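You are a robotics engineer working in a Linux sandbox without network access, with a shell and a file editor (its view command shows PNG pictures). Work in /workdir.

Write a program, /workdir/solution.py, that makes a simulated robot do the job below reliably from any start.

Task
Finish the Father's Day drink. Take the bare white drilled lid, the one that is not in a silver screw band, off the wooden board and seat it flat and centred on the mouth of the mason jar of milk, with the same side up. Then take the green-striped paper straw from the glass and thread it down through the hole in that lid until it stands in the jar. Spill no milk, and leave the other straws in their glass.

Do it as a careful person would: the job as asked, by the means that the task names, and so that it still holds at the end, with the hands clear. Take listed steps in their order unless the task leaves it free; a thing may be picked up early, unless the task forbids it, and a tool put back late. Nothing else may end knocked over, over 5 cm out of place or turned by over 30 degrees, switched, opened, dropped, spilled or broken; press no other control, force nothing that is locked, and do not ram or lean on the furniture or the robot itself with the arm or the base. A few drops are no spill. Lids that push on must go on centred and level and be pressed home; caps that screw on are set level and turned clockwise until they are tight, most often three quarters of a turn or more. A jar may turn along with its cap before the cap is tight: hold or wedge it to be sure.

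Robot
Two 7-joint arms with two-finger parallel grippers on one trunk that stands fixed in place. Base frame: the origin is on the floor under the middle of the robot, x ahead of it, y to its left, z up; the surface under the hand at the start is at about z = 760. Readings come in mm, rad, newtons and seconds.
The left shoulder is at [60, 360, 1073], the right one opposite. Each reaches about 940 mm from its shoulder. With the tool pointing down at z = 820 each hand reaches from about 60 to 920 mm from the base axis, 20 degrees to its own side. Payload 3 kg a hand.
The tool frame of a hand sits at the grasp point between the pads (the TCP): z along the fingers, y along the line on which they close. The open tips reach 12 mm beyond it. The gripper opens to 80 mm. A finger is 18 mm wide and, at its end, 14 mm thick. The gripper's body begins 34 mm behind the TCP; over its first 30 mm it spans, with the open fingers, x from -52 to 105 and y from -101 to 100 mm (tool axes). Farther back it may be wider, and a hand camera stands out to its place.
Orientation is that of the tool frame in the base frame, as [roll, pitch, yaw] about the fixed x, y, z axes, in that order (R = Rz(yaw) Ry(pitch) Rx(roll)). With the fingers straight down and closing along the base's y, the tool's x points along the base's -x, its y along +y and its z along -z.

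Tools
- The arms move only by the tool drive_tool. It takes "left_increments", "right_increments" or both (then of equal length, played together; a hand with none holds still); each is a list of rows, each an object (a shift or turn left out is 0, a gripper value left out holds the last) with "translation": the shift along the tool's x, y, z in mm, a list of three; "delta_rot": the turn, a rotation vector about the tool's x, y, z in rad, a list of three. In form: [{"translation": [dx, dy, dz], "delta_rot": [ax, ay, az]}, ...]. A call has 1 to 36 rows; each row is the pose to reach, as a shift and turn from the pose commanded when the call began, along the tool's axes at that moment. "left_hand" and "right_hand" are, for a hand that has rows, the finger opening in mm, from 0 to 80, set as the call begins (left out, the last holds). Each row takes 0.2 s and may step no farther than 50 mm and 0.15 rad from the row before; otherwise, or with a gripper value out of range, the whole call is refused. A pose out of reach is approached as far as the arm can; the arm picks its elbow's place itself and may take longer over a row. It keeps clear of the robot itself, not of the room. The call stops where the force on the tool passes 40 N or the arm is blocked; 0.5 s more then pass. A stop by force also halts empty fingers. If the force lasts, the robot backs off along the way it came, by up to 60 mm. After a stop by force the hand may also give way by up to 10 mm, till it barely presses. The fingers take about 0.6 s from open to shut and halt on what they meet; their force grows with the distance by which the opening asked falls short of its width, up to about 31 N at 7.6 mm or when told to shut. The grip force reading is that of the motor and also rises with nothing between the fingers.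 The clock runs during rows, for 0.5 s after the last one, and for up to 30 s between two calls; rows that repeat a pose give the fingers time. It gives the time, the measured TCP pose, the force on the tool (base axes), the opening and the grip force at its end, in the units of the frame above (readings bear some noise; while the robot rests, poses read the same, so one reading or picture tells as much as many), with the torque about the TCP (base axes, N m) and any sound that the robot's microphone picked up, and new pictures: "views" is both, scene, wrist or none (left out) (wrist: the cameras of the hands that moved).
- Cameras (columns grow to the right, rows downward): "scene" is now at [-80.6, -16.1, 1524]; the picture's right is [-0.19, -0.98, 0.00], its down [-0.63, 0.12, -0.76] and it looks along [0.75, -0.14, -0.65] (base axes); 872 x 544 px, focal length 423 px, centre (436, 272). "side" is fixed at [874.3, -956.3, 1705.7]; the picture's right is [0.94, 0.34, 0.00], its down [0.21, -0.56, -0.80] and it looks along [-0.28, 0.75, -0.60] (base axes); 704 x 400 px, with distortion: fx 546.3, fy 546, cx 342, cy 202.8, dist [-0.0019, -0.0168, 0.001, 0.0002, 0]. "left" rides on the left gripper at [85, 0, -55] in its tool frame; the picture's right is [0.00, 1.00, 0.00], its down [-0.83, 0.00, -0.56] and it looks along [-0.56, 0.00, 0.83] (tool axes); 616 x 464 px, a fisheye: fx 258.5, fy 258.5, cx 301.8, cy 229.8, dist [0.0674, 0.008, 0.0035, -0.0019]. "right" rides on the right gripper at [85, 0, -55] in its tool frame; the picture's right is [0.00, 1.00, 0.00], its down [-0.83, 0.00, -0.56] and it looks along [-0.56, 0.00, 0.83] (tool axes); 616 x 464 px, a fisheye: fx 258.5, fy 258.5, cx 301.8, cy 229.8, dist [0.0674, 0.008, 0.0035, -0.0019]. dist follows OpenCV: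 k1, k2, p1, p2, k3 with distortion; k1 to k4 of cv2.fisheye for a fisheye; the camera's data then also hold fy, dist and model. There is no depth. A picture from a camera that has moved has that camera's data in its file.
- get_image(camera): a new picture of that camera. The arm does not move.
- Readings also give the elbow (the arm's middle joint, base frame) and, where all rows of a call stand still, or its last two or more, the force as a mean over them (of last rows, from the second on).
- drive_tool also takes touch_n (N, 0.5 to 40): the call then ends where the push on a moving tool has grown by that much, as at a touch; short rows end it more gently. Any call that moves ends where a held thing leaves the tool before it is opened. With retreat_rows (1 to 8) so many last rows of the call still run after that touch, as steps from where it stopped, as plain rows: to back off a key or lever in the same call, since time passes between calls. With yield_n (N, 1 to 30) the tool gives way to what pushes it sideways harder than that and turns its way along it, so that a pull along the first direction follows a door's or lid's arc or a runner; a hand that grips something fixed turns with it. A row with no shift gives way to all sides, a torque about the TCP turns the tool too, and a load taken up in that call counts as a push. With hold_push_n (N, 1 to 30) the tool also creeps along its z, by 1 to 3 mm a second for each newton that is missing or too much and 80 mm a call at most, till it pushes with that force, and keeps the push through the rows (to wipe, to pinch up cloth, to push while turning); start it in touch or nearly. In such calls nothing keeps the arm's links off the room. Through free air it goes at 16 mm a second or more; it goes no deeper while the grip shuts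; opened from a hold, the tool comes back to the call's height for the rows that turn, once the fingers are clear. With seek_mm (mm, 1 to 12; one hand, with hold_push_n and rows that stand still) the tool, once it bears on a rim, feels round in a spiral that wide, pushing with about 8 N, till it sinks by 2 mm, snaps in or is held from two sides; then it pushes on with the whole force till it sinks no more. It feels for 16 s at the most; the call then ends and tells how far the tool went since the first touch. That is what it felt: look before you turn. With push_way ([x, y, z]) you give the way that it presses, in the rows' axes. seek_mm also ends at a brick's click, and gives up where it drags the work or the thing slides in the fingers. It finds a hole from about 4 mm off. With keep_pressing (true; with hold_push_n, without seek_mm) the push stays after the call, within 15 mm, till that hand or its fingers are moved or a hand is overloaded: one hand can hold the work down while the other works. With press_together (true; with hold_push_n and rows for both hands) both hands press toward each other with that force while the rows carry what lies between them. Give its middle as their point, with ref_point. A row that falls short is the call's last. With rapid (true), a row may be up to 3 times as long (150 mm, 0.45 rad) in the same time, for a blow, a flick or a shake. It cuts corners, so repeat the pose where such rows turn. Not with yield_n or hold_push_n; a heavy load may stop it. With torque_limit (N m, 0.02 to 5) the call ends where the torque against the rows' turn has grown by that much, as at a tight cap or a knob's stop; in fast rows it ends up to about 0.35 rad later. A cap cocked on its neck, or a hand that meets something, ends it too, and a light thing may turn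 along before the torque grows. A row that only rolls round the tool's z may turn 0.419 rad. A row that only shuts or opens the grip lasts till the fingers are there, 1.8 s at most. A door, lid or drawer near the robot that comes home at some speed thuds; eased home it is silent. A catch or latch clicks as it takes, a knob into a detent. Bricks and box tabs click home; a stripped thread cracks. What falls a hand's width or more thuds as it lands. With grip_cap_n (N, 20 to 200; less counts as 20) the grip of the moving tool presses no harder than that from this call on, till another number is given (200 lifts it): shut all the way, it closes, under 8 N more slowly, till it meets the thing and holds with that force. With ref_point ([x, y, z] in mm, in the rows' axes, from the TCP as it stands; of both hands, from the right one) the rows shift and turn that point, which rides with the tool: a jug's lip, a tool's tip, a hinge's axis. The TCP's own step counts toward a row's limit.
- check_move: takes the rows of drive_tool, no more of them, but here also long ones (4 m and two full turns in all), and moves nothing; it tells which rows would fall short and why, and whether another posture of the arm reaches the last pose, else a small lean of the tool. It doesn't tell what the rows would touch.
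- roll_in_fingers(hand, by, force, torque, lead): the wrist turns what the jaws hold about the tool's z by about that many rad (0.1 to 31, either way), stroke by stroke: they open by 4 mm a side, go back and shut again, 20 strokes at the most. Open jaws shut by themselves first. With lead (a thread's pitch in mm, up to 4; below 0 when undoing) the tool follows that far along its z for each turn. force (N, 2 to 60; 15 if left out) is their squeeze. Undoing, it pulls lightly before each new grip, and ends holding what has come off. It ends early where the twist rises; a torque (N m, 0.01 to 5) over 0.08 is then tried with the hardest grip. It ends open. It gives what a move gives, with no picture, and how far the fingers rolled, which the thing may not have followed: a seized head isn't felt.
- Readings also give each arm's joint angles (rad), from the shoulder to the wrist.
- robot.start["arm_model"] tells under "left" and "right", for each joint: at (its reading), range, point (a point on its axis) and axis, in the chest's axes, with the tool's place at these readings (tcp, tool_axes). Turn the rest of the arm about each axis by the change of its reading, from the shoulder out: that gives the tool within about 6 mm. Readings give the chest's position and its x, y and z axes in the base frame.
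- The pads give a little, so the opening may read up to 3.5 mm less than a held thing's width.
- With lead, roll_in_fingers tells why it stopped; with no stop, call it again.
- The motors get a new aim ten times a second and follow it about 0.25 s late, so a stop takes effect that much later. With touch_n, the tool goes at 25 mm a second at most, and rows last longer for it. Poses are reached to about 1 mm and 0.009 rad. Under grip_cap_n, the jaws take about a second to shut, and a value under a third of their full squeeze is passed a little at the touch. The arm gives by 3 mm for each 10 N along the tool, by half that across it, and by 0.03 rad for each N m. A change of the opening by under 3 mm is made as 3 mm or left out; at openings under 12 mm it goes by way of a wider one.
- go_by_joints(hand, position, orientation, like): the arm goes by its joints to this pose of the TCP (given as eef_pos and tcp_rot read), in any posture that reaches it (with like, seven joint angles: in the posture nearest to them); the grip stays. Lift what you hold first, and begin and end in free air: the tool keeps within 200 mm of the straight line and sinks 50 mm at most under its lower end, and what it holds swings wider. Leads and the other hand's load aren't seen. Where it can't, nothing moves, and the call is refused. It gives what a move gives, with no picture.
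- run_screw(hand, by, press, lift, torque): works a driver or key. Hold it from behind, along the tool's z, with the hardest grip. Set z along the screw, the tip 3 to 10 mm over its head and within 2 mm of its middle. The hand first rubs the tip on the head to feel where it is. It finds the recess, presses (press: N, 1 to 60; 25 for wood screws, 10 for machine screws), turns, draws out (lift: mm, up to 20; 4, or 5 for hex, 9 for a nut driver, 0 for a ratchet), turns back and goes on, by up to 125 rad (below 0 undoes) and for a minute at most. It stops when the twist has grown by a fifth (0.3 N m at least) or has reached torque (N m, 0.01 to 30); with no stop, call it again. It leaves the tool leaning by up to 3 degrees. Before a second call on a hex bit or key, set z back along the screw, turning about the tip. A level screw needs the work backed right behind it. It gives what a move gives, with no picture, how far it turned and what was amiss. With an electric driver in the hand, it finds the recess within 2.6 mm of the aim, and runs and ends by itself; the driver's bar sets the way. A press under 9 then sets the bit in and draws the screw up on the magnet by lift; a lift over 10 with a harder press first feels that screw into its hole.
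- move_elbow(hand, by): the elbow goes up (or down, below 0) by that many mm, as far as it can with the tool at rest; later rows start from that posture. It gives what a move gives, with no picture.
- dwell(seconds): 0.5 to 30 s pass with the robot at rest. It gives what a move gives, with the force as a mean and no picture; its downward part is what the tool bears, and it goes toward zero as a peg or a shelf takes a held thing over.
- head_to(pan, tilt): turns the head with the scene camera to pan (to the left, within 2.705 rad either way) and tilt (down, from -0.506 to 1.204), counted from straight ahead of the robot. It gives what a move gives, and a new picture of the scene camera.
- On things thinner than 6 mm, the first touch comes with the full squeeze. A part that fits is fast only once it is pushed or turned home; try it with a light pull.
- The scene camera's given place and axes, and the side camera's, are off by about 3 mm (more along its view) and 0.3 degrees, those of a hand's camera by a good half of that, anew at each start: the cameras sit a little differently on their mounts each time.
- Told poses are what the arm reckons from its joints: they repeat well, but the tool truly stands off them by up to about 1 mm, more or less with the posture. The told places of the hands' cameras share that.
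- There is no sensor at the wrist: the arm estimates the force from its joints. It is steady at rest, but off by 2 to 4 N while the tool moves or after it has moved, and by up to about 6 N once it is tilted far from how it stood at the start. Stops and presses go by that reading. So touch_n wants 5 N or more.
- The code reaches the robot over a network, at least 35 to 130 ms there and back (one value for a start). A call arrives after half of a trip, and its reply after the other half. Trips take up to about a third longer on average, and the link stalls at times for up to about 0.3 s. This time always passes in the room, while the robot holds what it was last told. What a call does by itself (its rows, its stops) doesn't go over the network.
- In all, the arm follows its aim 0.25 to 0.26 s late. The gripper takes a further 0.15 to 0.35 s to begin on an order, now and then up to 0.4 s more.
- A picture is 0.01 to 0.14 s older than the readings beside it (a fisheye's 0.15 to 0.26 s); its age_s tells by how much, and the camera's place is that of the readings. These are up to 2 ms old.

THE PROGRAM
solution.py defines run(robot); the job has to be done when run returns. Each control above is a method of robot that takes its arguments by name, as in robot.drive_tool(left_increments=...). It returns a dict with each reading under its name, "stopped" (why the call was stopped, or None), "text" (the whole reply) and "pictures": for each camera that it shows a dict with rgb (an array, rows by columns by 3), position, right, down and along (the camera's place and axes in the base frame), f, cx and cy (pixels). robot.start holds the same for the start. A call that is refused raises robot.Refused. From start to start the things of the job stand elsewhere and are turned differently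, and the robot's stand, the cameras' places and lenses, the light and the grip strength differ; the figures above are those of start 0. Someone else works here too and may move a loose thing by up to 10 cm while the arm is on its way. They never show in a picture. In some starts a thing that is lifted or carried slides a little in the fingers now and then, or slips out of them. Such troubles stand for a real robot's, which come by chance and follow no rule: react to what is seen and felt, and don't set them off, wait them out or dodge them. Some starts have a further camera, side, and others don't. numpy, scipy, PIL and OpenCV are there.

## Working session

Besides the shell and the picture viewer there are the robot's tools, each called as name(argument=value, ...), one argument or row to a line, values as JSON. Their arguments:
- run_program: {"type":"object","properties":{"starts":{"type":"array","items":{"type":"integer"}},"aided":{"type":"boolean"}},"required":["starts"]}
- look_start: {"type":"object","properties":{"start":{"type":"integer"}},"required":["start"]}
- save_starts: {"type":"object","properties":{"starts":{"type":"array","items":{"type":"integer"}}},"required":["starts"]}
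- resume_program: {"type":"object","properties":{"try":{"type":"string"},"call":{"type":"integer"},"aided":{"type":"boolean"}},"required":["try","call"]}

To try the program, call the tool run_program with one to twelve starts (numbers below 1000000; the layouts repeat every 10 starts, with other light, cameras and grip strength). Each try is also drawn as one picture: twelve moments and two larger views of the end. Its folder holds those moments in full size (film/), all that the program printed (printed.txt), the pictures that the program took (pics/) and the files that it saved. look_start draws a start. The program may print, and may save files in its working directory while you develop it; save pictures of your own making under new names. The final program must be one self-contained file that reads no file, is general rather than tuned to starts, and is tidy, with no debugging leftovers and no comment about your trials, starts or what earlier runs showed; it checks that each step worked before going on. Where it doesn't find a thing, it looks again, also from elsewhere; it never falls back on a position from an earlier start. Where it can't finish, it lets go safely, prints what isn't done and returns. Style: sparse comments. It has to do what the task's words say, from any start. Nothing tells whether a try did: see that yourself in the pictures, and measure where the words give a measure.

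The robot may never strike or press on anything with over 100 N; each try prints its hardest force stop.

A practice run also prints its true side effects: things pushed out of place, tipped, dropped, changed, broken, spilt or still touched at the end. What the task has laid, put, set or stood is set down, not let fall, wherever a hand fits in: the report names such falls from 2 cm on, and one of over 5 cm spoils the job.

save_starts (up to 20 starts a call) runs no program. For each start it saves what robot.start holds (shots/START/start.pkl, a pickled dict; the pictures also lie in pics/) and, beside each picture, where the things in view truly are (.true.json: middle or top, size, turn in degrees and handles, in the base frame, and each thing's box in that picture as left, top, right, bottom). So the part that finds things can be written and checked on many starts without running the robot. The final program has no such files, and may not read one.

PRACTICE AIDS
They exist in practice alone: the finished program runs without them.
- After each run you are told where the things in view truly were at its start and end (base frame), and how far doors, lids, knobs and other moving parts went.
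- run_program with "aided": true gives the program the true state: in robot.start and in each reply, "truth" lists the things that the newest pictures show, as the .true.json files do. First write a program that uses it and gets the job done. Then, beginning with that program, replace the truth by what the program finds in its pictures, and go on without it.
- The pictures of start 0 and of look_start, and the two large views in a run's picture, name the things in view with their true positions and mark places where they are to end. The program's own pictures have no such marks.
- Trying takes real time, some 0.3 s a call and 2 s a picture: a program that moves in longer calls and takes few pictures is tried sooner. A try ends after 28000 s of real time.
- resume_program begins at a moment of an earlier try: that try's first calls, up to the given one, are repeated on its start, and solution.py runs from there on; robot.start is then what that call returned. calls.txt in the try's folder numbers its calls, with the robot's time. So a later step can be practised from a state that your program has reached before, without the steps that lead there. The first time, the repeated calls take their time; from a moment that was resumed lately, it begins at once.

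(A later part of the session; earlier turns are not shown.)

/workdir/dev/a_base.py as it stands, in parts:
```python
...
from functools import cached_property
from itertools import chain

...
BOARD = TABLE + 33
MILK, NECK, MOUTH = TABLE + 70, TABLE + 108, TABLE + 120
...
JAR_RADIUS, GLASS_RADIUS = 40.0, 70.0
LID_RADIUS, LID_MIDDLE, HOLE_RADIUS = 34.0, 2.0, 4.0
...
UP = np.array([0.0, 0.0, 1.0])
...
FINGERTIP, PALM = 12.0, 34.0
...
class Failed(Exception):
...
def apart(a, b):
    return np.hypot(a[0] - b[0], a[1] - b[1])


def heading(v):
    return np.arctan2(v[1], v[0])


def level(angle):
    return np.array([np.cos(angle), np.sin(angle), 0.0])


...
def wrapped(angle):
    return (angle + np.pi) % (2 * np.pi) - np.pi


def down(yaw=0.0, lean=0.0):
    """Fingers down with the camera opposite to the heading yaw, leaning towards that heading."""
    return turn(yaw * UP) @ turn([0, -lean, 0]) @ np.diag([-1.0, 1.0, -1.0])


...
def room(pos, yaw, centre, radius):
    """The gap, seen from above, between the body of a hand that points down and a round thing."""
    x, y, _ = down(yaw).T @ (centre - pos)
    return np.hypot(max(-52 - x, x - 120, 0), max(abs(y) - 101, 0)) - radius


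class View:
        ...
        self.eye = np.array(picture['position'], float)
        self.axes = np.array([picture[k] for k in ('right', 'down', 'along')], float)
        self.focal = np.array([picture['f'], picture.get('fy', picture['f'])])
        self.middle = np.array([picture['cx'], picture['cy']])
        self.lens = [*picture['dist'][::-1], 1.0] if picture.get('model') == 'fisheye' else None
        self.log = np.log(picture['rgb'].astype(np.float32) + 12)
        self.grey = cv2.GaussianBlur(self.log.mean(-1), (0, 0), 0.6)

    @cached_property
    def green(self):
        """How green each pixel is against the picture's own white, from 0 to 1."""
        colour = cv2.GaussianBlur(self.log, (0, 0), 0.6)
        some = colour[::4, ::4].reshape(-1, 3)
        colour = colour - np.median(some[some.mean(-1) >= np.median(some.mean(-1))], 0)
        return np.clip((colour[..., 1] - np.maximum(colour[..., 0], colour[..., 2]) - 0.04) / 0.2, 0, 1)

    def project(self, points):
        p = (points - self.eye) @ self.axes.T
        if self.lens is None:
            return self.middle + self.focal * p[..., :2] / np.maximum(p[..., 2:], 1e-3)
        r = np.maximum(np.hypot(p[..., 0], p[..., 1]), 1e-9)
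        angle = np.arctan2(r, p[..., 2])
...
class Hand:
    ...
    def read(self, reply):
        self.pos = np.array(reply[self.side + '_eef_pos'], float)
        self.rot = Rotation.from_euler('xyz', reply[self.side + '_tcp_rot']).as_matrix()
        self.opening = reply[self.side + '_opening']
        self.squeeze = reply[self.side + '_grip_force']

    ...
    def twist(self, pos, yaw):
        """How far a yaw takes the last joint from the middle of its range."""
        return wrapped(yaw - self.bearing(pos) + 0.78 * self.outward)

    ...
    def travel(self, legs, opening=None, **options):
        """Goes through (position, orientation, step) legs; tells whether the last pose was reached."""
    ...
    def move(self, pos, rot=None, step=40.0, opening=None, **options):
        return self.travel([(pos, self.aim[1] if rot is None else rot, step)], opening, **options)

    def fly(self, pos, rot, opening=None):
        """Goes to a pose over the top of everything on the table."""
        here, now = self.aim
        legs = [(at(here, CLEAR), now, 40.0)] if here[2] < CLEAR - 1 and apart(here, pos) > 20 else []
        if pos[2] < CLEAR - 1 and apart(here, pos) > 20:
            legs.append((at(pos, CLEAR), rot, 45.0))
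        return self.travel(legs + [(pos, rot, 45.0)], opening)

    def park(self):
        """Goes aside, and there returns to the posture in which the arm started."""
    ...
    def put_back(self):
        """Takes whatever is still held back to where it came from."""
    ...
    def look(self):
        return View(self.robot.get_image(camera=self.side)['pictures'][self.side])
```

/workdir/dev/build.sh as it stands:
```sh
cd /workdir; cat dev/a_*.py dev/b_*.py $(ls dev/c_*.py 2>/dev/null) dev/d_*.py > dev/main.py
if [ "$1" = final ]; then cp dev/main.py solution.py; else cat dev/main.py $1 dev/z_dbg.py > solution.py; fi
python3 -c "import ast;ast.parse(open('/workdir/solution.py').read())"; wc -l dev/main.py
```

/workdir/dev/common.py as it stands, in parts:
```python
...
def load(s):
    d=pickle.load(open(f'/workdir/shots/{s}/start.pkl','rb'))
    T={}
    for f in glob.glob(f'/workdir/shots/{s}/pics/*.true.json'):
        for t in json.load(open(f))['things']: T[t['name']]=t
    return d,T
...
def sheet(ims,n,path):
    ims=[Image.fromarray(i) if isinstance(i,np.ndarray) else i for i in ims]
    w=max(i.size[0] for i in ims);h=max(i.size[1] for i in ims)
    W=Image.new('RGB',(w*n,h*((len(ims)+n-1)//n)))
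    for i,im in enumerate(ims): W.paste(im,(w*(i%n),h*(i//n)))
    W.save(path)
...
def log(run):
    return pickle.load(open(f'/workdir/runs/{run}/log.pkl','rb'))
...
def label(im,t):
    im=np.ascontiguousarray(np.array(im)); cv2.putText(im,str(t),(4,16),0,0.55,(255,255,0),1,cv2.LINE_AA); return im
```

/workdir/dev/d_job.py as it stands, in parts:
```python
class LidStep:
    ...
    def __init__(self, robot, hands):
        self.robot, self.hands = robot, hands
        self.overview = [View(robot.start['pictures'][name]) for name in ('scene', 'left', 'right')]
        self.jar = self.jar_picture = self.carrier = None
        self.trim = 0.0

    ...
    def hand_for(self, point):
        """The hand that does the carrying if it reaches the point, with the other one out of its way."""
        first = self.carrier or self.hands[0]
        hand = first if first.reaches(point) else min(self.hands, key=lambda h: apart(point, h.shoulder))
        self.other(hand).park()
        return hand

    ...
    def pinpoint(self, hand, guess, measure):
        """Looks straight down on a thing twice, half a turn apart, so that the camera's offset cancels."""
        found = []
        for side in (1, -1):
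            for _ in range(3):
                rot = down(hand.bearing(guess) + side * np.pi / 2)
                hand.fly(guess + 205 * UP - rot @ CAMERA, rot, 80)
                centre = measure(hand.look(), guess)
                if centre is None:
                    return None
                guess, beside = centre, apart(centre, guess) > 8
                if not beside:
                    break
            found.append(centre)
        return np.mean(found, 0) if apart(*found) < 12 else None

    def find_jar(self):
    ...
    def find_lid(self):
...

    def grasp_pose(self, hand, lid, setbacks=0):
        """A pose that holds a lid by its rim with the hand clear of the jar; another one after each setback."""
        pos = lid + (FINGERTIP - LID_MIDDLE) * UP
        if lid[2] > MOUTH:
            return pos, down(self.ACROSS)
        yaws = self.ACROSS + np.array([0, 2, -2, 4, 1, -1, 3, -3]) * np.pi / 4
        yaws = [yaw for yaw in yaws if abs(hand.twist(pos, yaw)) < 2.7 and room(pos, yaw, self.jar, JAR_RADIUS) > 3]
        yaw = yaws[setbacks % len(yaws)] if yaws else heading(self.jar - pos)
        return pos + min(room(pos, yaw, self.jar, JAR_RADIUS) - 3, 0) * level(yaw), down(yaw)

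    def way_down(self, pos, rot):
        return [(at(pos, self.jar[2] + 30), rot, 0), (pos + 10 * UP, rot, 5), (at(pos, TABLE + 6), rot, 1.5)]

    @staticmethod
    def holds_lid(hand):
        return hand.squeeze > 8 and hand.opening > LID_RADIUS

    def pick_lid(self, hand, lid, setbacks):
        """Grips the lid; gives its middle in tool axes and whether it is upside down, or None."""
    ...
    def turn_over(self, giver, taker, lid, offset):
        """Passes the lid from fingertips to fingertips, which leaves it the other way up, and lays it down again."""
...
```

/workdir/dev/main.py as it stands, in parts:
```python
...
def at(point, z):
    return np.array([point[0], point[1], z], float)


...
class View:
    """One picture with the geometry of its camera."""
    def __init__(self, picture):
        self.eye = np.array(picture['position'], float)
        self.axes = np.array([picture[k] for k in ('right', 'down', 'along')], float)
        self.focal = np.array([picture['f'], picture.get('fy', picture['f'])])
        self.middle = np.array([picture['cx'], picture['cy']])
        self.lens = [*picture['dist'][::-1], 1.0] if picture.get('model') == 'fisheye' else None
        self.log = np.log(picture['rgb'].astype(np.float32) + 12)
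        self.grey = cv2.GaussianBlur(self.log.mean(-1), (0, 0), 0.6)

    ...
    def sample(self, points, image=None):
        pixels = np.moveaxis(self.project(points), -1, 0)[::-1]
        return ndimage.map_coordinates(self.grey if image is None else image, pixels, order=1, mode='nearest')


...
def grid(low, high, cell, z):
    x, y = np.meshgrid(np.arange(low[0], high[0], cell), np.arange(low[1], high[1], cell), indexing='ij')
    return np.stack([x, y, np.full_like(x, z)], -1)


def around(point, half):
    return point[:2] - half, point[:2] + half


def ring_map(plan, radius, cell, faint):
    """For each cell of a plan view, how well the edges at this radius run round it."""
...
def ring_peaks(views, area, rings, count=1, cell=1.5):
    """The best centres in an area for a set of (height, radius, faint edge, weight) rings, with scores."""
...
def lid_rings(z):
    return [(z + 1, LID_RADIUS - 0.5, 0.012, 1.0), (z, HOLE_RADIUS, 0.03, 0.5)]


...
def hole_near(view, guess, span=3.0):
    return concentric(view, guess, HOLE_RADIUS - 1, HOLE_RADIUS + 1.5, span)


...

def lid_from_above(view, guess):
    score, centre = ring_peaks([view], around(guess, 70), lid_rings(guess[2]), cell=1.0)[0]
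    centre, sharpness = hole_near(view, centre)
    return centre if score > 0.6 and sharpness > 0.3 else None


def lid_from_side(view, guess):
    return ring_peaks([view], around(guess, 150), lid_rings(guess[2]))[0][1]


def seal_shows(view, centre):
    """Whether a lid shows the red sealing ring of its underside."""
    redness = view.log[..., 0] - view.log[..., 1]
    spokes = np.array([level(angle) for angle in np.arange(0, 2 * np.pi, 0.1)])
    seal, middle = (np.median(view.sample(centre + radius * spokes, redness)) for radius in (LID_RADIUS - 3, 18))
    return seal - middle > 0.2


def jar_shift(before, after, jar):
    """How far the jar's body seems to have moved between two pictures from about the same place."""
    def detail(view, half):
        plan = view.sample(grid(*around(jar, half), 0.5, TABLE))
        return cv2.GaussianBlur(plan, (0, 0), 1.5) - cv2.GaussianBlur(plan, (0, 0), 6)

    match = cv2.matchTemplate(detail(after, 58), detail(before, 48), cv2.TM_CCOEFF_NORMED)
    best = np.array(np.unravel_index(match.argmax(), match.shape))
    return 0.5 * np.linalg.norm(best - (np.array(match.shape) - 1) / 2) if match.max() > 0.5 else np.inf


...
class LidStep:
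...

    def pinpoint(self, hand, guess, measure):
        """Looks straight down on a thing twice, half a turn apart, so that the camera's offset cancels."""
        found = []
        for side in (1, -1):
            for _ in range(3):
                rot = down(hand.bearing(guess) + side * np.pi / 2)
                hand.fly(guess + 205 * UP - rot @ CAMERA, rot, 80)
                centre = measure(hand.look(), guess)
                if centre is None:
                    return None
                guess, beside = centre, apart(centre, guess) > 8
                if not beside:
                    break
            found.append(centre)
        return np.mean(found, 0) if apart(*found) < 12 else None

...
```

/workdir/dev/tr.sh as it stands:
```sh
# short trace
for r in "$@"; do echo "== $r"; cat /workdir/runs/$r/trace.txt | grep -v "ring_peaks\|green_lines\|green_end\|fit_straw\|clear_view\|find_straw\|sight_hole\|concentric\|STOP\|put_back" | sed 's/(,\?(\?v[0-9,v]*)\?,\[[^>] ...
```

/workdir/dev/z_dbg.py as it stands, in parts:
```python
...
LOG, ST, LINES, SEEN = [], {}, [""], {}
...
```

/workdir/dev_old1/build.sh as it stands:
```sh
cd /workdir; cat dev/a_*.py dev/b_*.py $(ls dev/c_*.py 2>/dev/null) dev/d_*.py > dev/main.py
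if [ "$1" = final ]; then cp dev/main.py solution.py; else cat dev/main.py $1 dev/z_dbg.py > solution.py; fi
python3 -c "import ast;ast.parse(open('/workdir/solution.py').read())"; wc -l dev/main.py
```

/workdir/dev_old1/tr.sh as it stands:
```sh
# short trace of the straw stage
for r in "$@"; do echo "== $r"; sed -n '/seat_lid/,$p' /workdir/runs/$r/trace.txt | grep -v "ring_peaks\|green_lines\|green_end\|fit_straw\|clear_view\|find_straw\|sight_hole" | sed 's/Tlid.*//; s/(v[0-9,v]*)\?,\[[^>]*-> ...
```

View /workdir/pics/a.png

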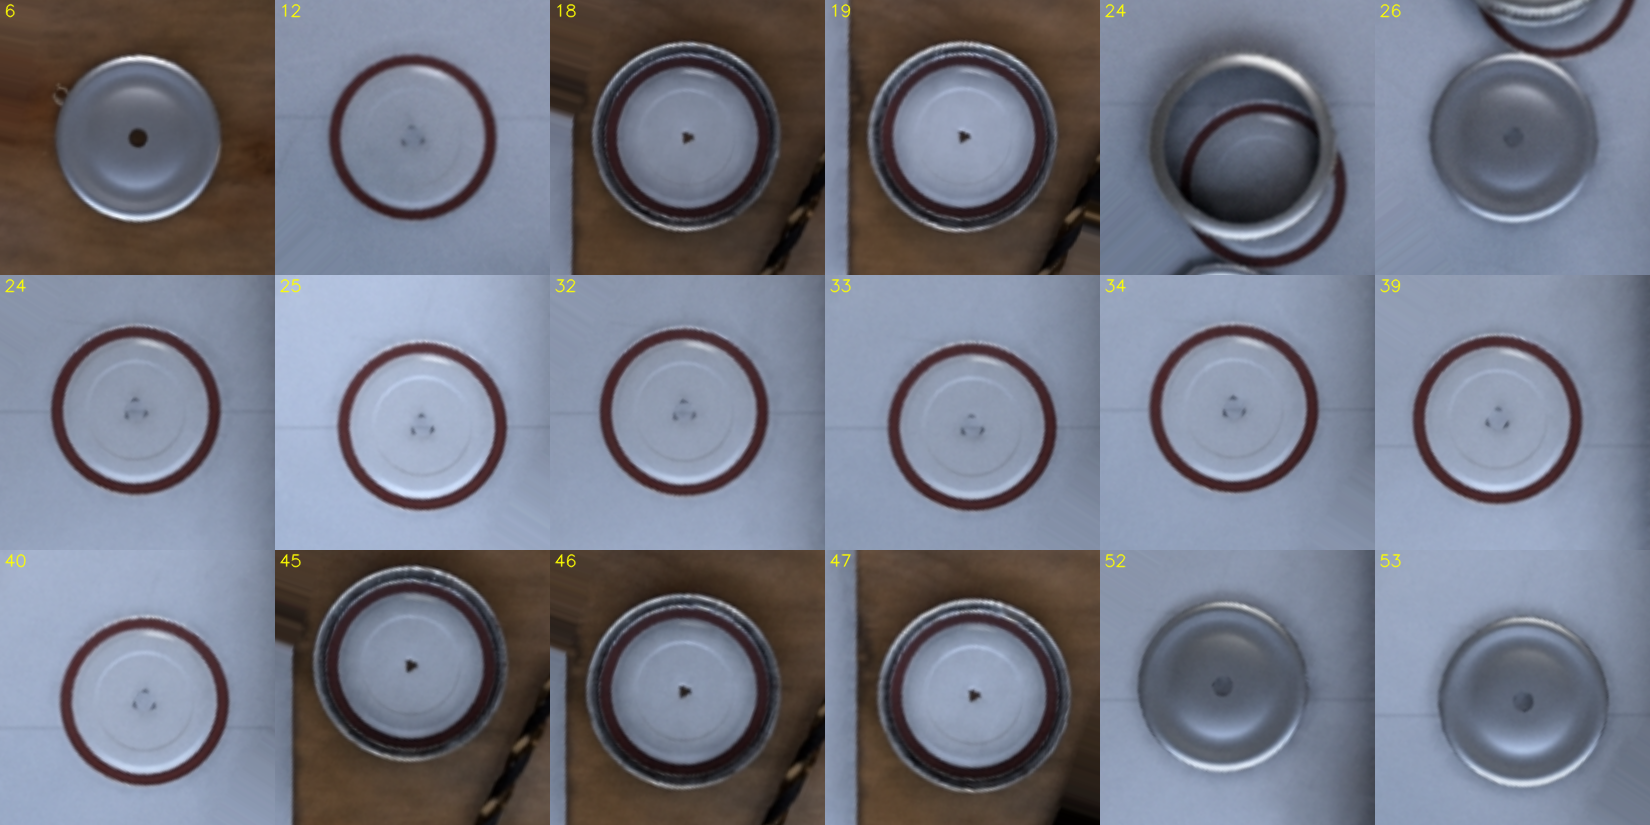

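```bash
cd /workdir/dev; cat > e19.py <<'E'
from common import *
from main import *
import glob,os,collections
out=collections.defaultdict(list)
def edge(view,centre,inner,outer):
    angles = np.linspace(0, 2 * np.pi, 72, endpoint=False); radii = np.arange(inner, outer, 0.3)
    spokes = np.stack([np.cos(angles), np.sin(angles), 0 * angles], -1)[:, None] * radii[:, None]
    slope = np.gradient(view.sample(centre + spokes), 0.3, axis=1)
    return np.mean(np.mean(slope / np.hypot(slope, 0.02), 0) ** 2)
for f in sorted(glob.glob('/workdir/runs/0[34]*/log.pkl')):
    try: L=pickle.load(open(f,'rb'))
    except Exception as ex: continue
    for i,e in enumerate(L):
        if e['tag']!='pinpoint': continue
        c=at(e['pic']['position'],e['pic']['position'][2]-205)
        if abs(c[2]-868)<4: continue
        v=View(e['pic'])
        score,p=ring_peaks([v],around(c,70),lid_rings(c[2]),cell=1.0)[0]
        h,s=hole_near(v,p)
        band=ring_peaks([v],around(p,12),[(p[2]+15,35.5,0.012,1.0)],cell=1.0)
        P=grid(*around(p,50),1.0,p[2]+15)
        m=ring_map(v.sample(P),35.5,1.0,0.012)[46:55,46:55].max()
        seal=seal_shows(v,p)
        out[(int(round(c[2]/5)*5),bool(seal),bool(c[0]>690))].append((score,s,m,edge(v,p,36.5,39.5),f.split('/')[-2],i))
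for k,v in sorted(out.items()):
    a=np.array([x[:4] for x in v]); print(k,len(v),'min',a.min(0).round(2),'med',np.median(a,0).round(2),'max',a.max(0).round(2))
    if k[2] or len(v)<8:
        for x in v: print('    ',np.round(x[:4],2),x[4:])
E
python3 e19.py
```

```text
(760, False, False) 9 min [0.84 0.2  0.64 0.05] med [1.01 0.63 0.79 0.41] max [1.16 0.83 0.89 0.59]
(760, True, False) 50 min [0.97 0.3  0.36 0.02] med [1.02 0.41 0.41 0.06] max [1.06 0.49 0.48 0.21]
(765, False, False) 3 min [1.05 0.75 0.67 0.45] med [1.05 0.76 0.72 0.56] max [1.07 0.78 0.73 0.57]
     [1.07 0.76 0.67 0.45] ('049_start21', 37)
     [1.05 0.75 0.72 0.57] ('049_start46', 52)
     [1.05 0.78 0.73 0.56] ('049_start46', 53)
(765, True, False) 17 min [0.97 0.35 0.35 0.04] med [1.   0.41 0.41 0.07] max [1.05 0.48 0.5  0.19]
(795, False, False) 97 min [1.34 0.92 0.38 0.16] med [1.41 0.96 0.44 0.27] max [1.45 0.98 0.57 0.5 ]
(795, True, True) 5 min [0.95 0.31 0.88 0.01] med [0.99 0.38 0.89 0.04] max [1.03 0.43 0.9  0.55]
     [0.98 0.31 0.89 0.04] ('049_start21', 18)
     [0.99 0.31 0.9  0.11] ('049_start21', 19)
     [1.03 0.4  0.88 0.04] ('049_start46', 45)
     [1.   0.43 0.88 0.55] ('049_start46', 46)
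     [0.95 0.38 0.89 0.01] ('049_start46', 47)
(880, False, False) 75 min [1.01 0.57 0.38 0.03] med [1.14 0.8  0.45 0.08] max [1.24 0.92 0.6  0.16]
(885, False, False) 34 min [0.99 0.61 0.39 0.03] med [1.14 0.81 0.46 0.07] max [1.23 0.91 0.59 0.17]
```

```bash
cd /workdir/dev; cat > e19.py <<'E'
from common import *
from main import *
import glob,os,collections
out=collections.defaultdict(list)
for f in sorted(glob.glob('/workdir/runs/0[34]*/log.pkl')):
    try: L=pickle.load(open(f,'rb'))
    except Exception as ex: continue
    for i,e in enumerate(L):
        if e['tag']!='pinpoint': continue
        c=at(e['pic']['position'],e['pic']['position'][2]-205)
        if abs(c[2]-868)<4: continue
        v=View(e['pic'])
        score,p=ring_peaks([v],around(c,70),lid_rings(c[2]),cell=1.0)[0]
        r=[ring_peaks([v],around(p,60),[(p[2]+14,R,ft,1.0)],cell=1.0)[0][0] for R,ft in ((35.5,0.05),(35.5,0.1),(36,0.05),(36,0.1),(36.5,0.05))]
        seal=seal_shows(v,p)
        out[(int(round(c[2]/12)*12),bool(seal),bool(c[0]>690))].append(r)
for k,v in sorted(out.items()):
    a=np.array(v); print(k,len(v),'min',a.min(0).round(2),'med',np.median(a,0).round(2),'max',a.max(0).round(2))
E
python3 e19.py
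```

```text
(756, False, False) 5 min [0.31 0.2  0.29 0.19 0.27] med [0.34 0.21 0.32 0.21 0.3 ] max [0.63 0.48 0.65 0.5  0.65]
(756, True, False) 13 min [0.32 0.28 0.31 0.27 0.3 ] med [0.33 0.28 0.32 0.27 0.31] max [0.34 0.29 0.33 0.28 0.32]
(768, False, False) 7 min [0.3  0.2  0.29 0.19 0.27] med [0.32 0.21 0.31 0.2  0.29] max [0.64 0.48 0.65 0.49 0.63]
(768, True, False) 54 min [0.32 0.27 0.3  0.26 0.29] med [0.33 0.28 0.32 0.27 0.3 ] max [0.34 0.29 0.33 0.28 0.32]
(792, False, False) 97 min [0.3  0.24 0.29 0.22 0.28] med [0.34 0.26 0.32 0.25 0.3 ] max [0.4  0.3  0.38 0.28 0.36]
(792, True, True) 5 min [0.8  0.65 0.73 0.58 0.56] med [0.81 0.68 0.78 0.64 0.74] max [0.82 0.7  0.78 0.65 0.8 ]
(876, False, False) 13 min [0.28 0.2  0.27 0.19 0.26] med [0.32 0.23 0.3  0.22 0.29] max [0.41 0.27 0.4  0.26 0.38]
(888, False, False) 96 min [0.28 0.19 0.26 0.18 0.25] med [0.31 0.22 0.29 0.21 0.28] max [0.41 0.27 0.4  0.26 0.39]
```

```bash
cd /workdir/dev; python3 - <<'E'
import re
s=open('b_rings.py').read()
old=s[s.index('def lid_from_above'):s.index('def lid_from_side')]
new='''def lid_from_above(view, guess):
    """The middle of a drilled lid near a guess, unless it sits in a screw band."""
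    score, centre = ring_peaks([view], around(guess, 70), lid_rings(guess[2]), cell=1.0)[0]
    band = ring_peaks([view], around(centre, 45), [(centre[2] + 14, LID_RADIUS + 1.5, 0.05, 1.0)], cell=1.0)[0][0]
    centre, sharpness = hole_near(view, centre)
    return centre if score > 0.7 and sharpness > 0.2 and band < 0.6 else None


'''
s=s.replace(old,new)
old=s[s.index('def seal_shows'):s.index('def jar_shift')]
new='''def seal_shows(view, centre):
    """Whether a lid shows the red sealing ring of its underside."""
    spokes = np.array([level(angle) for angle in np.arange(0, 2 * np.pi, 0.1)])
    seal, middle = (np.median(view.sample(centre + radius * spokes, view.red)) for radius in (LID_RADIUS - 3, 18))
    return seal - middle > 0.2


def wood_under_fingers(view, centre, yaw):
    """The strongest tint of the wooden board where the open fingers would come down on the table."""
    spots = grid((-12, 40), (13, 67), 2.0, 0)
    return view.sample(centre + np.stack([spots, -spots]) @ down(yaw).T, view.red).max()


'''
s=s.replace(old,new)
open('b_rings.py','w').write(s)
s=open('a_base.py').read()
s=s.replace('''    @cached_property
    def green(self):''','''    @cached_property
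    def red(self):
        return cv2.GaussianBlur(self.log[..., 0] - self.log[..., 1], (0, 0), 1.0)

    @cached_property
    def green(self):''')
open('a_base.py','w').write(s)
s=open('d_job.py').read()
old=s[s.index('    def grasp_pose'):s.index('    def way_down')]
new='''    def grasp_pose(self, hand, lid, setbacks=0):
        """A pose that holds a lid by its rim, clear of the jar and the board; another one after each setback."""
        if lid[2] > MOUTH:
            return lid + (FINGERTIP - LID_MIDDLE) * UP, down(self.ACROSS)
        options = []
        for yaw, back in product(np.arange(24) * np.pi / 12, range(0, 28, 3)):
            pos = lid - back * level(yaw)
            if abs(hand.twist(pos, yaw)) < 2.7 and room(pos, yaw, self.jar, JAR_RADIUS) > 3:
                cost = abs(wrapped(yaw - self.ACROSS - 1.2 * setbacks)) + back / 3
                if lid[2] < BOARD:
                    cost += 50 * wood_under_fingers(self.close_up, pos, yaw)
                options.append((cost, yaw, back))
        if not options:
            raise Failed('there is no room for the hand round the lid')
        _, yaw, back = min(options)
        return lid - back * level(yaw) + (FINGERTIP - LID_MIDDLE) * UP, down(yaw)

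'''
s=s.replace(old,new)
s=s.replace('''                centre = measure(hand.look(), guess)
''','''                self.close_up = hand.look()
                centre = measure(self.close_up, guess)
''')
s=s.replace("self.jar = self.jar_picture = self.carrier = None","self.jar = self.jar_picture = self.close_up = self.carrier = None")
open('d_job.py','w').write(s)
s=open('a_base.py').read()
s=s.replace('from itertools import chain','from itertools import chain, product')
open('a_base.py','w').write(s)
E
cd ..; bash dev/build.sh; cd dev; cat > e19.py <<'E'
from common import *
from main import *
np.set_printoptions(precision=2,suppress=True,linewidth=200)
L=log('049_start25')
for i in (12,13):
    v=View(L[i]['pic']); lid=np.array([470.5,30.8,762])
    print(np.array([wood_under_fingers(v,lid,y) for y in np.arange(12)*np.pi/12]))
    print(seal_shows(v,lid))
L=log('049_start46')
for i in (24,25,32,33,52,53):
    v=View(L[i]['pic']); lid=lid_from_above(v,at(v.eye,762))
    print(lid,np.array([wood_under_fingers(v,lid,y) for y in np.arange(12)*np.pi/12]))
for i in (45,46,47):
    v=View(L[i]['pic']); print(lid_from_above(v,at(v.eye,795)))
E
python3 e19.py
```

```text
883 dev/main.py
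[-0.06 -0.06 -0.07 -0.07 -0.07 -0.07  0.19  0.2   0.19  0.13  0.05 -0.06]
True
[-0.06 -0.07 -0.07 -0.06 -0.06 -0.06  0.19  0.19  0.18  0.1  -0.05 -0.06]
True
[594.35  20.16 762.  ] [ 0.05  0.06 -0.06 -0.06 -0.07 -0.06 -0.07 -0.06 -0.07 -0.07 -0.07  0.05]
[599.19  25.2  762.  ] [-0.01 -0.01 -0.07 -0.07 -0.07 -0.07 -0.07 -0.07 -0.07 -0.07 -0.07 -0.07]
[594.32  20.32 762.  ] [ 0.05  0.05 -0.05 -0.06 -0.06 -0.06 -0.07 -0.07 -0.07 -0.07 -0.07  0.05]
[601.69  25.38 762.  ] [-0.07 -0.04 -0.07 -0.07 -0.07 -0.07 -0.07 -0.07 -0.07 -0.07 -0.07 -0.07]
[589.38  22.87 762.  ] [ 0.08  0.05  0.   -0.06 -0.06 -0.07 -0.07 -0.06 -0.07 -0.05 -0.02  0.07]
[594.24  28.09 762.  ] [ 0.05  0.05 -0.02 -0.07 -0.07 -0.07 -0.07 -0.07 -0.07 -0.07 -0.07 -0.06]
None
None
None
```

```bash
cd /workdir; cat > dev/x7.py <<'E'

def run(robot):
    hands = L, R = Hand(robot, 'left'), Hand(robot, 'right')
    S = LidStep(robot, hands)
    S.find_jar(); lid = S.find_lid(); jar = S.jar
    T = lambda: (SEEN['drilled jar lid']['centre'], SEEN['drilled jar lid']['tilt'])
    mode = 'corner' if apart(jar, (512, -81)) < 8 else 'cycle' if apart(jar, (604, -231)) < 8 or apart(jar, (466, -124)) < 8 else 'beside'
    R.park()
    g = S.pick_lid(L, lid, 0); S.overview = None
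    if mode == 'corner':
        L.way_back = None
        S.turn_over(L, R, at((440, 40), 762), g[0])
        lid = S.find_lid()
        h = S.hand_for(lid); g = S.pick_lid(h, lid, 0); S.overview = None
        if g:
            h.way_back = S.way_down(at((470, 31), 772), down(0)); h.put_back()
    elif mode == 'beside':
        way = level(2.2)
        spot = at(jar, 772) + 104 * way
        rot = down(heading(-way))
        L.way_back = S.way_down(spot, rot); L.put_back()
        L.fly(spot + 50 * way + 60 * UP, rot, 0); L.move(spot + 50 * way + 1 * UP, step=10)
        L.move(spot + (43 - 28) * way + 1 * UP, step=3); L.move(spot + 30 * way + 60 * UP, step=10)
    else:
        S.turn_over(L, R, at((450, 60), 762), g[0])
        lid = S.find_lid(); S.overview = None
        for k in range(8):
            h = S.hand_for(lid)
            g = S.pick_lid(h, lid, k % 3)
            if g:
                o = h.opening, h.squeeze
                ok = h.move(at(h.aim[0], 900)) and h.travel([(at(h.aim[0], 930), h.aim[1], 2)])
                h.look()
                print(k, g[1], 'open', o, '->', ok, h.opening, h.squeeze, h.pos, T())
            else: print(k, 'no grip')
            if S.holds_lid(h): h.put_back()
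            else:
                h.way_back = None; lid = S.find_lid(); S.overview = None
        return
    S.overview = None
    S.find_jar = lambda: None
    print(mode, 'staged t', ST['t'], 'calls', ST['calls'])
    print(S.run(), T())
E
bash dev/build.sh dev/x7.py
```

```text
883 dev/main.py
```

run_program(
  starts=[25,21,22,23],
  aided=true,
)

```text
start 25: the program ran to its end; ended at 284 s after 114 calls; force stops 0; side effects: none; picture: runs/050_start25/film.png
truly, at the start (base frame, mm): drilled jar lid middle [600.0, 170.0, 795.0], turned -90.0 degrees; mason jar middle [512.0, -81.0, 821.0], turned 7.0 degrees; paper straw middle [902.0, -226.0, 858.0], turned -156.0 degrees; bottle cap middle [560.0, -430.0, 977.0], turned -105.0 degrees; original almond milk bottle middle [560.0, -430.0, 871.0], turned -105.0 degrees; clippers handle middle [713.0, -200.0, 765.0], turned to 20.0 degrees (shut 0.0, open 20.0); centre punch middle [716.0, -348.0, 765.0], turned -15.0 degrees; wire clippers middle [749.0, -211.0, 765.0], turned 70.0 degrees; screw band middle [703.0, 83.0, 801.0], turned -15.0 degrees; pilot-holed jar lid middle [703.0, 83.0, 796.0], turned -15.0 degrees; pine backing board middle [641.0, 240.0, 776.0], turned -90.0 degrees; paper straw middle [903.0, -193.0, 859.0], turned 110.0 degrees; paper straw middle [937.0, -227.0, 859.0], turned -70.0 degrees; paper straw middle [938.0, -194.0, 858.0], turned 24.0 degrees
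truly, at the end (base frame, mm): drilled jar lid middle [512.0, -80.0, 882.0], turned -89.0 degrees; mason jar middle [512.0, -81.0, 821.0], turned 7.0 degrees; paper straw middle [902.0, -226.0, 858.0], turned -156.0 degrees; bottle cap middle [560.0, -430.0, 977.0], turned -105.0 degrees; original almond milk bottle middle [560.0, -430.0, 871.0], turned -105.0 degrees; clippers handle middle [713.0, -200.0, 765.0], turned to 20.0 degrees (shut 0.0, open 20.0); wire clippers middle [749.0, -211.0, 765.0], turned 70.0 degrees; screw band middle [703.0, 83.0, 801.0], turned -15.0 degrees; pilot-holed jar lid middle [703.0, 83.0, 796.0], turned -15.0 degrees; centre punch middle [716.0, -348.0, 765.0], turned -15.0 degrees
truly, parts that move: clippers handle turns from 0 (shut) to 20 (open) degrees: 20 at the start, 20 to 20 on the way, 20 at the end; drill chuck turns from 0 (shut) to 360 (open) degrees: -0 at the start, -0 to -0 on the way, -0 at the end; drill speed switch slides from 0 (shut) to 9 (open) mm: 0 at the start, 0 to 0 on the way, 0 at the end; drill direction switch slides from -4 (shut) to 4 (open) mm: 4 at the start, 4 to 4 on the way, 4 at the end; drill trigger slides from 0 (shut) to 7 (open) mm: -0 at the start, -0 to -0 on the way, -0 at the end
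corner staged t 127.7 calls 50
[513.4 -78.9 882. ] ([512.0, -80.0, 882.0], 0)
t=284 pics=30 real=536

start 21: the program ran to its end; ended at 455 s after 176 calls; force stops 0; side effects: none; picture: runs/050_start21/film.png
truly, at the start (base frame, mm): drilled jar lid middle [650.0, 220.0, 795.0], turned -90.0 degrees; mason jar middle [604.0, -231.0, 821.0], turned -24.0 degrees; paper straw middle [952.0, -176.0, 858.0], turned -156.0 degrees; bottle cap middle [610.0, -380.0, 977.0], turned -105.0 degrees; screw band middle [753.0, 133.0, 801.0], turned -15.0 degrees; pilot-holed jar lid middle [753.0, 133.0, 796.0], turned -15.0 degrees; pine backing board middle [691.0, 290.0, 776.0], turned -90.0 degrees; original almond milk bottle middle [610.0, -380.0, 871.0], turned -105.0 degrees; drill chuck middle [853.0, 144.0, 796.0], turned to -0.0 degrees (shut 0.0, open 360.0); drill speed switch middle [915.0, 81.0, 794.0], slid to 0.0 (shut 0.0, open 9.0)
truly, at the end (base frame, mm): drilled jar lid middle [511.0, -21.0, 762.0], turned 30.0 degrees; mason jar middle [604.0, -231.0, 821.0], turned -24.0 degrees; paper straw middle [952.0, -176.0, 858.0], turned -156.0 degrees; wood shaving middle [632.0, 188.0, 794.0], turned -170.0 degrees; screw band middle [753.0, 133.0, 801.0], turned -15.0 degrees; pilot-holed jar lid middle [753.0, 133.0, 796.0], turned -15.0 degrees; clippers handle middle [763.0, -150.0, 765.0], turned to 20.0 degrees (shut 0.0, open 20.0); wire clippers middle [799.0, -161.0, 765.0], turned 70.0 degrees; pine backing board middle [691.0, 290.0, 776.0], turned -90.0 degrees; original almond milk bottle middle [610.0, -380.0, 871.0], turned -105.0 degrees; drill chuck middle [853.0, 144.0, 796.0], turned to -0.0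 degrees (shut 0.0, open 360.0); centre punch middle [766.0, -298.0, 765.0], turned -15.0 degrees; bottle cap middle [610.0, -380.0, 977.0], turned -105.0 degrees; drill speed switch middle [915.0, 81.0, 794.0], slid to 0.0 (shut 0.0, open 9.0); chalk marker middle [632.0, 581.0, 768.0], turned -86.0 degrees
truly, parts that move: drill chuck turns from 0 (shut) to 360 (open) degrees: -0 at the start, -0 to -0 on the way, -0 at the end; drill speed switch slides from 0 (shut) to 9 (open) mm: 0 at the start, 0 to 0 on the way, 0 at the end; clippers handle turns from 0 (shut) to 20 (open) degrees: 20 at the start, 20 to 20 on the way, 20 at the end; kitchen scale tare button slides from 0 (shut) to 2 (open) mm: -0 at the start, -0 to -0 on the way, -0 at the end; drill trigger slides from 0 (shut) to 7 (open) mm: -0 at the start, -0 to -0 on the way, -0 at the end; drill direction switch slides from -4 (shut) to 4 (open) mm: 4 at the start, 4 to 4 on the way, 4 at the end
0 True open (66.2, 35.8) -> True 66.2 36.0 [450.1  58.1 929.9] ([451.0, 59.0, 919.0], 180)
1 no grip
2 True open (64.3, 22.2) -> True 64.3 21.4 [512.3 -21.5 929.6] ([513.0, -21.0, 919.0], 180)
3 True open (64.6, 22.2) -> True 64.6 21.9 [512.1 -21.5 929.5] ([512.0, -21.0, 919.0], 180)
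4 True open (64.6, 22.0) -> True 64.6 22.2 [512.7 -21.1 930.1] ([512.0, -21.0, 920.0], 180)
5 True open (64.3, 22.5) -> True 64.3 22.3 [511.9 -21.  929.9] ([511.0, -22.0, 920.0], 180)
6 True open (64.3, 21.8) -> True 64.3 21.5 [512.4 -21.7 929.2] ([512.0, -22.0, 919.0], 180)
7 True open (64.6, 22.0) -> True 64.6 22.0 [512.4 -21.8 929.5] ([512.0, -22.0, 919.0], 180)
t=455 pics=34 real=863

start 22: the program ran to its end; ended at 429 s after 202 calls; force stops 0; side effects: none; picture: runs/050_start22/film.png
truly, at the start (base frame, mm): drilled jar lid middle [550.0, 220.0, 795.0], turned -90.0 degrees; mason jar middle [466.0, -124.0, 821.0], turned 103.0 degrees; paper straw middle [852.0, -176.0, 858.0], turned -156.0 degrees; bottle cap middle [510.0, -380.0, 977.0], turned -105.0 degrees; original almond milk bottle middle [510.0, -380.0, 871.0], turned -105.0 degrees; centre punch middle [666.0, -298.0, 765.0], turned -15.0 degrees; screw band middle [653.0, 133.0, 801.0], turned -15.0 degrees; clippers handle middle [663.0, -150.0, 765.0], turned to 20.0 degrees (shut 0.0, open 20.0); pilot-holed jar lid middle [653.0, 133.0, 796.0], turned -15.0 degrees; wire clippers middle [699.0, -161.0, 765.0], turned 70.0 degrees; drill chuck middle [753.0, 144.0, 796.0], turned to -0.0 degrees (shut 0.0, open 360.0); pine backing board middle [591.0, 290.0, 776.0], turned -90.0 degrees; kitchen scale tare button middle [664.0, -520.0, 779.0], slid to -0.0 (shut 0.0, open 2.0); drill trigger middle [842.0, 156.0, 795.0], slid to -0.0 (shut 0.0, open 7.0); drill speed switch middle [815.0, 81.0, 794.0], slid to 0.0 (shut 0.0, open 9.0)
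truly, at the end (base frame, mm): drilled jar lid middle [448.0, 57.0, 778.0], turned -17.0 degrees; mason jar middle [466.0, -124.0, 821.0], turned 103.0 degrees; paper straw middle [852.0, -176.0, 858.0], turned -156.0 degrees; bottle cap middle [510.0, -380.0, 977.0], turned -105.0 degrees; original almond milk bottle middle [510.0, -380.0, 871.0], turned -105.0 degrees; screw band middle [653.0, 133.0, 801.0], turned -15.0 degrees; pilot-holed jar lid middle [653.0, 133.0, 796.0], turned -15.0 degrees; clippers handle middle [663.0, -150.0, 765.0], turned to 20.0 degrees (shut 0.0, open 20.0); wire clippers middle [699.0, -161.0, 765.0], turned 70.0 degrees; pine backing board middle [591.0, 290.0, 776.0], turned -90.0 degrees; drill chuck middle [753.0, 144.0, 796.0], turned to -0.0 degrees (shut 0.0, open 360.0); centre punch middle [666.0, -298.0, 765.0], turned -15.0 degrees; kitchen scale tare button middle [664.0, -520.0, 779.0], slid to -0.0 (shut 0.0, open 2.0); drill speed switch middle [815.0, 81.0, 794.0], slid to 0.0 (shut 0.0, open 9.0)
truly, parts that move: clippers handle turns from 0 (shut) to 20 (open) degrees: 20 at the start, 20 to 20 on the way, 20 at the end; drill chuck turns from 0 (shut) to 360 (open) degrees: -0 at the start, -0 to -0 on the way, -0 at the end; kitchen scale tare button slides from 0 (shut) to 2 (open) mm: -0 at the start, -0 to -0 on the way, -0 at the end; drill trigger slides from 0 (shut) to 7 (open) mm: -0 at the start, -0 to -0 on the way, -0 at the end; drill speed switch slides from 0 (shut) to 9 (open) mm: 0 at the start, 0 to 0 on the way, 0 at the end; drill direction switch slides from -4 (shut) to 4 (open) mm: 4 at the start, 4 to 4 on the way, 4 at the end
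0 no grip
1 no grip
2 no grip
3 no grip
4 no grip
5 no grip
6 no grip
7 no grip
t=429 pics=80 real=764

start 23: the program ran to its end; ended at 134 s after 60 calls; force stops 0; side effects: none; picture: runs/050_start23/film.png
truly, at the start (base frame, mm): drilled jar lid middle [600.0, 170.0, 795.0], turned -90.0 degrees; mason jar middle [515.0, -103.0, 821.0], turned 158.0 degrees; paper straw middle [902.0, -226.0, 858.0], turned -156.0 degrees; bottle cap middle [560.0, -430.0, 977.0], turned -105.0 degrees; original almond milk bottle middle [560.0, -430.0, 871.0], turned -105.0 degrees; screw band middle [703.0, 83.0, 801.0], turned -15.0 degrees; pilot-holed jar lid middle [703.0, 83.0, 796.0], turned -15.0 degrees; pine backing board middle [641.0, 240.0, 776.0], turned -90.0 degrees; drill chuck middle [803.0, 94.0, 796.0], turned to -0.0 degrees (shut 0.0, open 360.0)
truly, at the end (base frame, mm): drilled jar lid middle [474.0, -49.0, 762.0], turned 16.0 degrees; mason jar middle [515.0, -103.0, 821.0], turned 158.0 degrees; paper straw middle [902.0, -226.0, 858.0], turned -156.0 degrees; bottle cap middle [560.0, -430.0, 977.0], turned -105.0 degrees; original almond milk bottle middle [560.0, -430.0, 871.0], turned -105.0 degrees; clippers handle middle [713.0, -200.0, 765.0], turned to 20.0 degrees (shut 0.0, open 20.0); screw band middle [703.0, 83.0, 801.0], turned -15.0 degrees; pilot-holed jar lid middle [703.0, 83.0, 796.0], turned -15.0 degrees; wire clippers middle [749.0, -211.0, 765.0], turned 70.0 degrees; centre punch middle [716.0, -348.0, 765.0], turned -15.0 degrees; pine backing board middle [641.0, 240.0, 776.0], turned -90.0 degrees
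truly, parts that move: drill chuck turns from 0 (shut) to 360 (open) degrees: -0 at the start, -0 to -0 on the way, -0 at the end; clippers handle turns from 0 (shut) to 20 (open) degrees: 20 at the start, 20 to 20 on the way, 20 at the end; drill speed switch slides from 0 (shut) to 9 (open) mm: 0 at the start, 0 to 0 on the way, 0 at the end; drill direction switch slides from -4 (shut) to 4 (open) mm: 4 at the start, 4 to 4 on the way, 4 at the end; drill trigger slides from 0 (shut) to 7 (open) mm: -0 at the start, -0 to -0 on the way, -0 at the end
beside staged t 71.8 calls 28
 run
    try: _run(Spy(robot))
         ~~~~^^^^^^^^^^^^
  File "solution.py", line 926, in run
    print(S.run(), T())
          ~~~~~^^
  File "solution.py", line 948, in g
    r = f(*a, **k); say(name, fmt(list(a)) if args else '', '->', fmt(r), TRUTH(name)); return r
  File "solution.py", line 592, in run
    grasp, self.overview = self.pick_lid(hand, lid, setbacks), None
                           ~~~~~~~~~~~~~^^^^^^^^^^^^^^^^^^^^^
  File "solution.py", line 948, in g
    r = f(*a, **k); say(name, fmt(list(a)) if args else '', '->', fmt(r), TRUTH(name)); return r
  File "solution.py", line 514, in pick_lid
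    grasp, rot = self.grasp_pose(hand, lid, setbacks)
                 ~~~~~~~~~~~~~~~^^^^^^^^^^^^^^^^^^^^^
  File "solution.py", line 501, in grasp_pose
    raise Failed('there is no room for the hand round the lid')
<run_path>.Failed: there is no room for the hand round the lid

t=134 pics=20 real=265
```

```bash
cd /workdir; bash dev/tr.sh 050_start22 | sed -n 8,30p; bash dev/tr.sh 050_start23 | tail -8; cd dev; cat > e19.py <<'E'
from common import *
L=log('050_start22'); M=log('050_start23')
print([(i,e['tag']) for i,e in enumerate(L)][9:22],[(i,e['tag']) for i,e in enumerate(M)][9:])
i=[i for i,e in enumerate(L) if e['tag']=='pick_lid'][1]
print([t for t in L[i]['truth'] if t['name']=='drilled jar lid'])
ims=[label(L[k]['pic']['rgb'],k) for k in (i-1,i)]+[label(M[k]['pic']['rgb'],k) for k in (-2,-1)]
sheet(ims,2,'/workdir/pics/a.png')
E
python3 e19.py
```

```text
 46.6 seal_shows -> False 
 46.6 pick_lid: (,left,[550.5 222. 795. ],0) -> ([-0.2 0. 10. ],False) Tlid=[550.0, 220.0, 795.0]/0
 88.7 short right [450. 60. 766.] at [451.2 60.4 781.8] F [0.0, -0.1, 1.8] call 31
 100.8 turn_over: (,left,right,[450. 60. 762.],[-0.2 0. 10. ]) -> None 
 112.7 pinpoint: (,left,[652.5 137. 795. ],lid_from_above) -> None 
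 124.4 pinpoint: (,left,[444. 71. 762.],lid_from_above) -> [449.7 59.4 762. ] 
 124.4 find_lid: () -> [449.7 59.4 762. ] Tlid=[448.0, 57.0, 778.0]/149
 137.5 pick_lid: (,left,[449.7 59.4 762. ],0) -> None Tlid=[448.0, 57.0, 778.0]/149
 151.1 pinpoint: (,left,[652.5 135.5 795. ],lid_from_above) -> None 
 162.0 pinpoint: (,left,[444. 71. 762.],lid_from_above) -> [449.3 59.2 762. ] 
 162.0 find_lid: () -> [449.3 59.2 762. ] Tlid=[448.0, 57.0, 778.0]/149
 175.1 pick_lid: (,left,[449.3 59.2 762. ],1) -> None Tlid=[448.0, 57.0, 778.0]/149
 189.0 pinpoint: (,left,[663. 138.5 795. ],lid_from_above) -> None 
 200.0 pinpoint: (,left,[444. 71. 762.],lid_from_above) -> [449.3 59.2 762. ] 
 200.0 find_lid: () -> [449.3 59.2 762. ] Tlid=[448.0, 57.0, 778.0]/149
 216.1 pick_lid: (,left,[449.3 59.2 762. ],2) -> None Tlid=[448.0, 57.0, 778.0]/149
 228.3 pinpoint: (,left,[652.5 135.5 795. ],lid_from_above) -> None 
 239.2 pinpoint: (,left,[442.5 71. 762. ],lid_from_above) -> [449.3 59. 762. ] 
 239.2 find_lid: () -> [449.3 59. 762. ] Tlid=[448.0, 57.0, 778.0]/149
 252.3 pick_lid: (,left,[449.3 59. 762. ],0) -> None Tlid=[448.0, 57.0, 778.0]/149
 266.1 pinpoint: (,left,[654. 137. 795.],lid_from_above) -> None 
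 277.0 pinpoint: (,left,[444. 71. 762.],lid_from_above) -> [449.5 59.1 762. ] 
 277.0 find_lid: () -> [449.5 59.1 762. ] Tlid=[448.0, 57.0, 778.0]/149
 46.7 pick_lid: (,left,[598.6 171.8 795. ],0) -> ([-0.1 0. 10. ],False) Tlid=[599.0, 170.0, 795.0]/0
 58.0 short left [453.2 -17. 766. ] at [453. -17.4 773.1] F [-1.3, 2.9, 0.7] call 22
 90.4 pinpoint: (,left,[465. -37. 762.],lid_from_above) -> [467.9 -37.4 762. ] 
 90.4 find_lid: () -> [467.9 -37.4 762. ] Tlid=[469.0, -39.0, 762.0]/0
 108.6 short left [458.9 -21.8 767. ] at [458.8 -21.8 772.3] F [-0.2, 0.5, -0.4] call 45
 111.5 pick_lid: (,left,[467.9 -37.4 762. ],0) -> None Tlid=[474.0, -49.0, 762.0]/0
 133.5 pinpoint: (,left,[469.5 -47.5 762. ],lid_from_above) -> [473.2 -47.4 762. ] 
 133.5 find_lid: () -> [473.2 -47.4 762. ] Tlid=[474.0, -49.0, 762.0]/0
[(9, 'overviews'), (10, 'overviews'), (11, 'overviews'), (12, 'pinpoint'), (13, 'pinpoint'), (14, 'pinpoint'), (15, 'pinpoint'), (16, 'pick_lid'), (17, 'overviews'), (18, 'overviews'), (19, 'overviews'), (20, 'pinpoint'), (21, 'pinpoint')] [(9, 'overviews'), (10, 'overviews'), (11, 'overviews'), (12, 'pinpoint'), (13, 'pinpoint'), (14, 'pick_lid'), (15, 'overviews'), (16, 'overviews'), (17, 'overviews'), (18, 'pinpoint'), (19, 'pinpoint')]
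[{'name': 'drilled jar lid', 'centre': [448.0, 57.0, 778.0], 'size': [68.0, 68.0, 4.0], 'yaw': -17.0, 'tilt': 149, 'foot_top_z': [756.0, 801.0]}]
```

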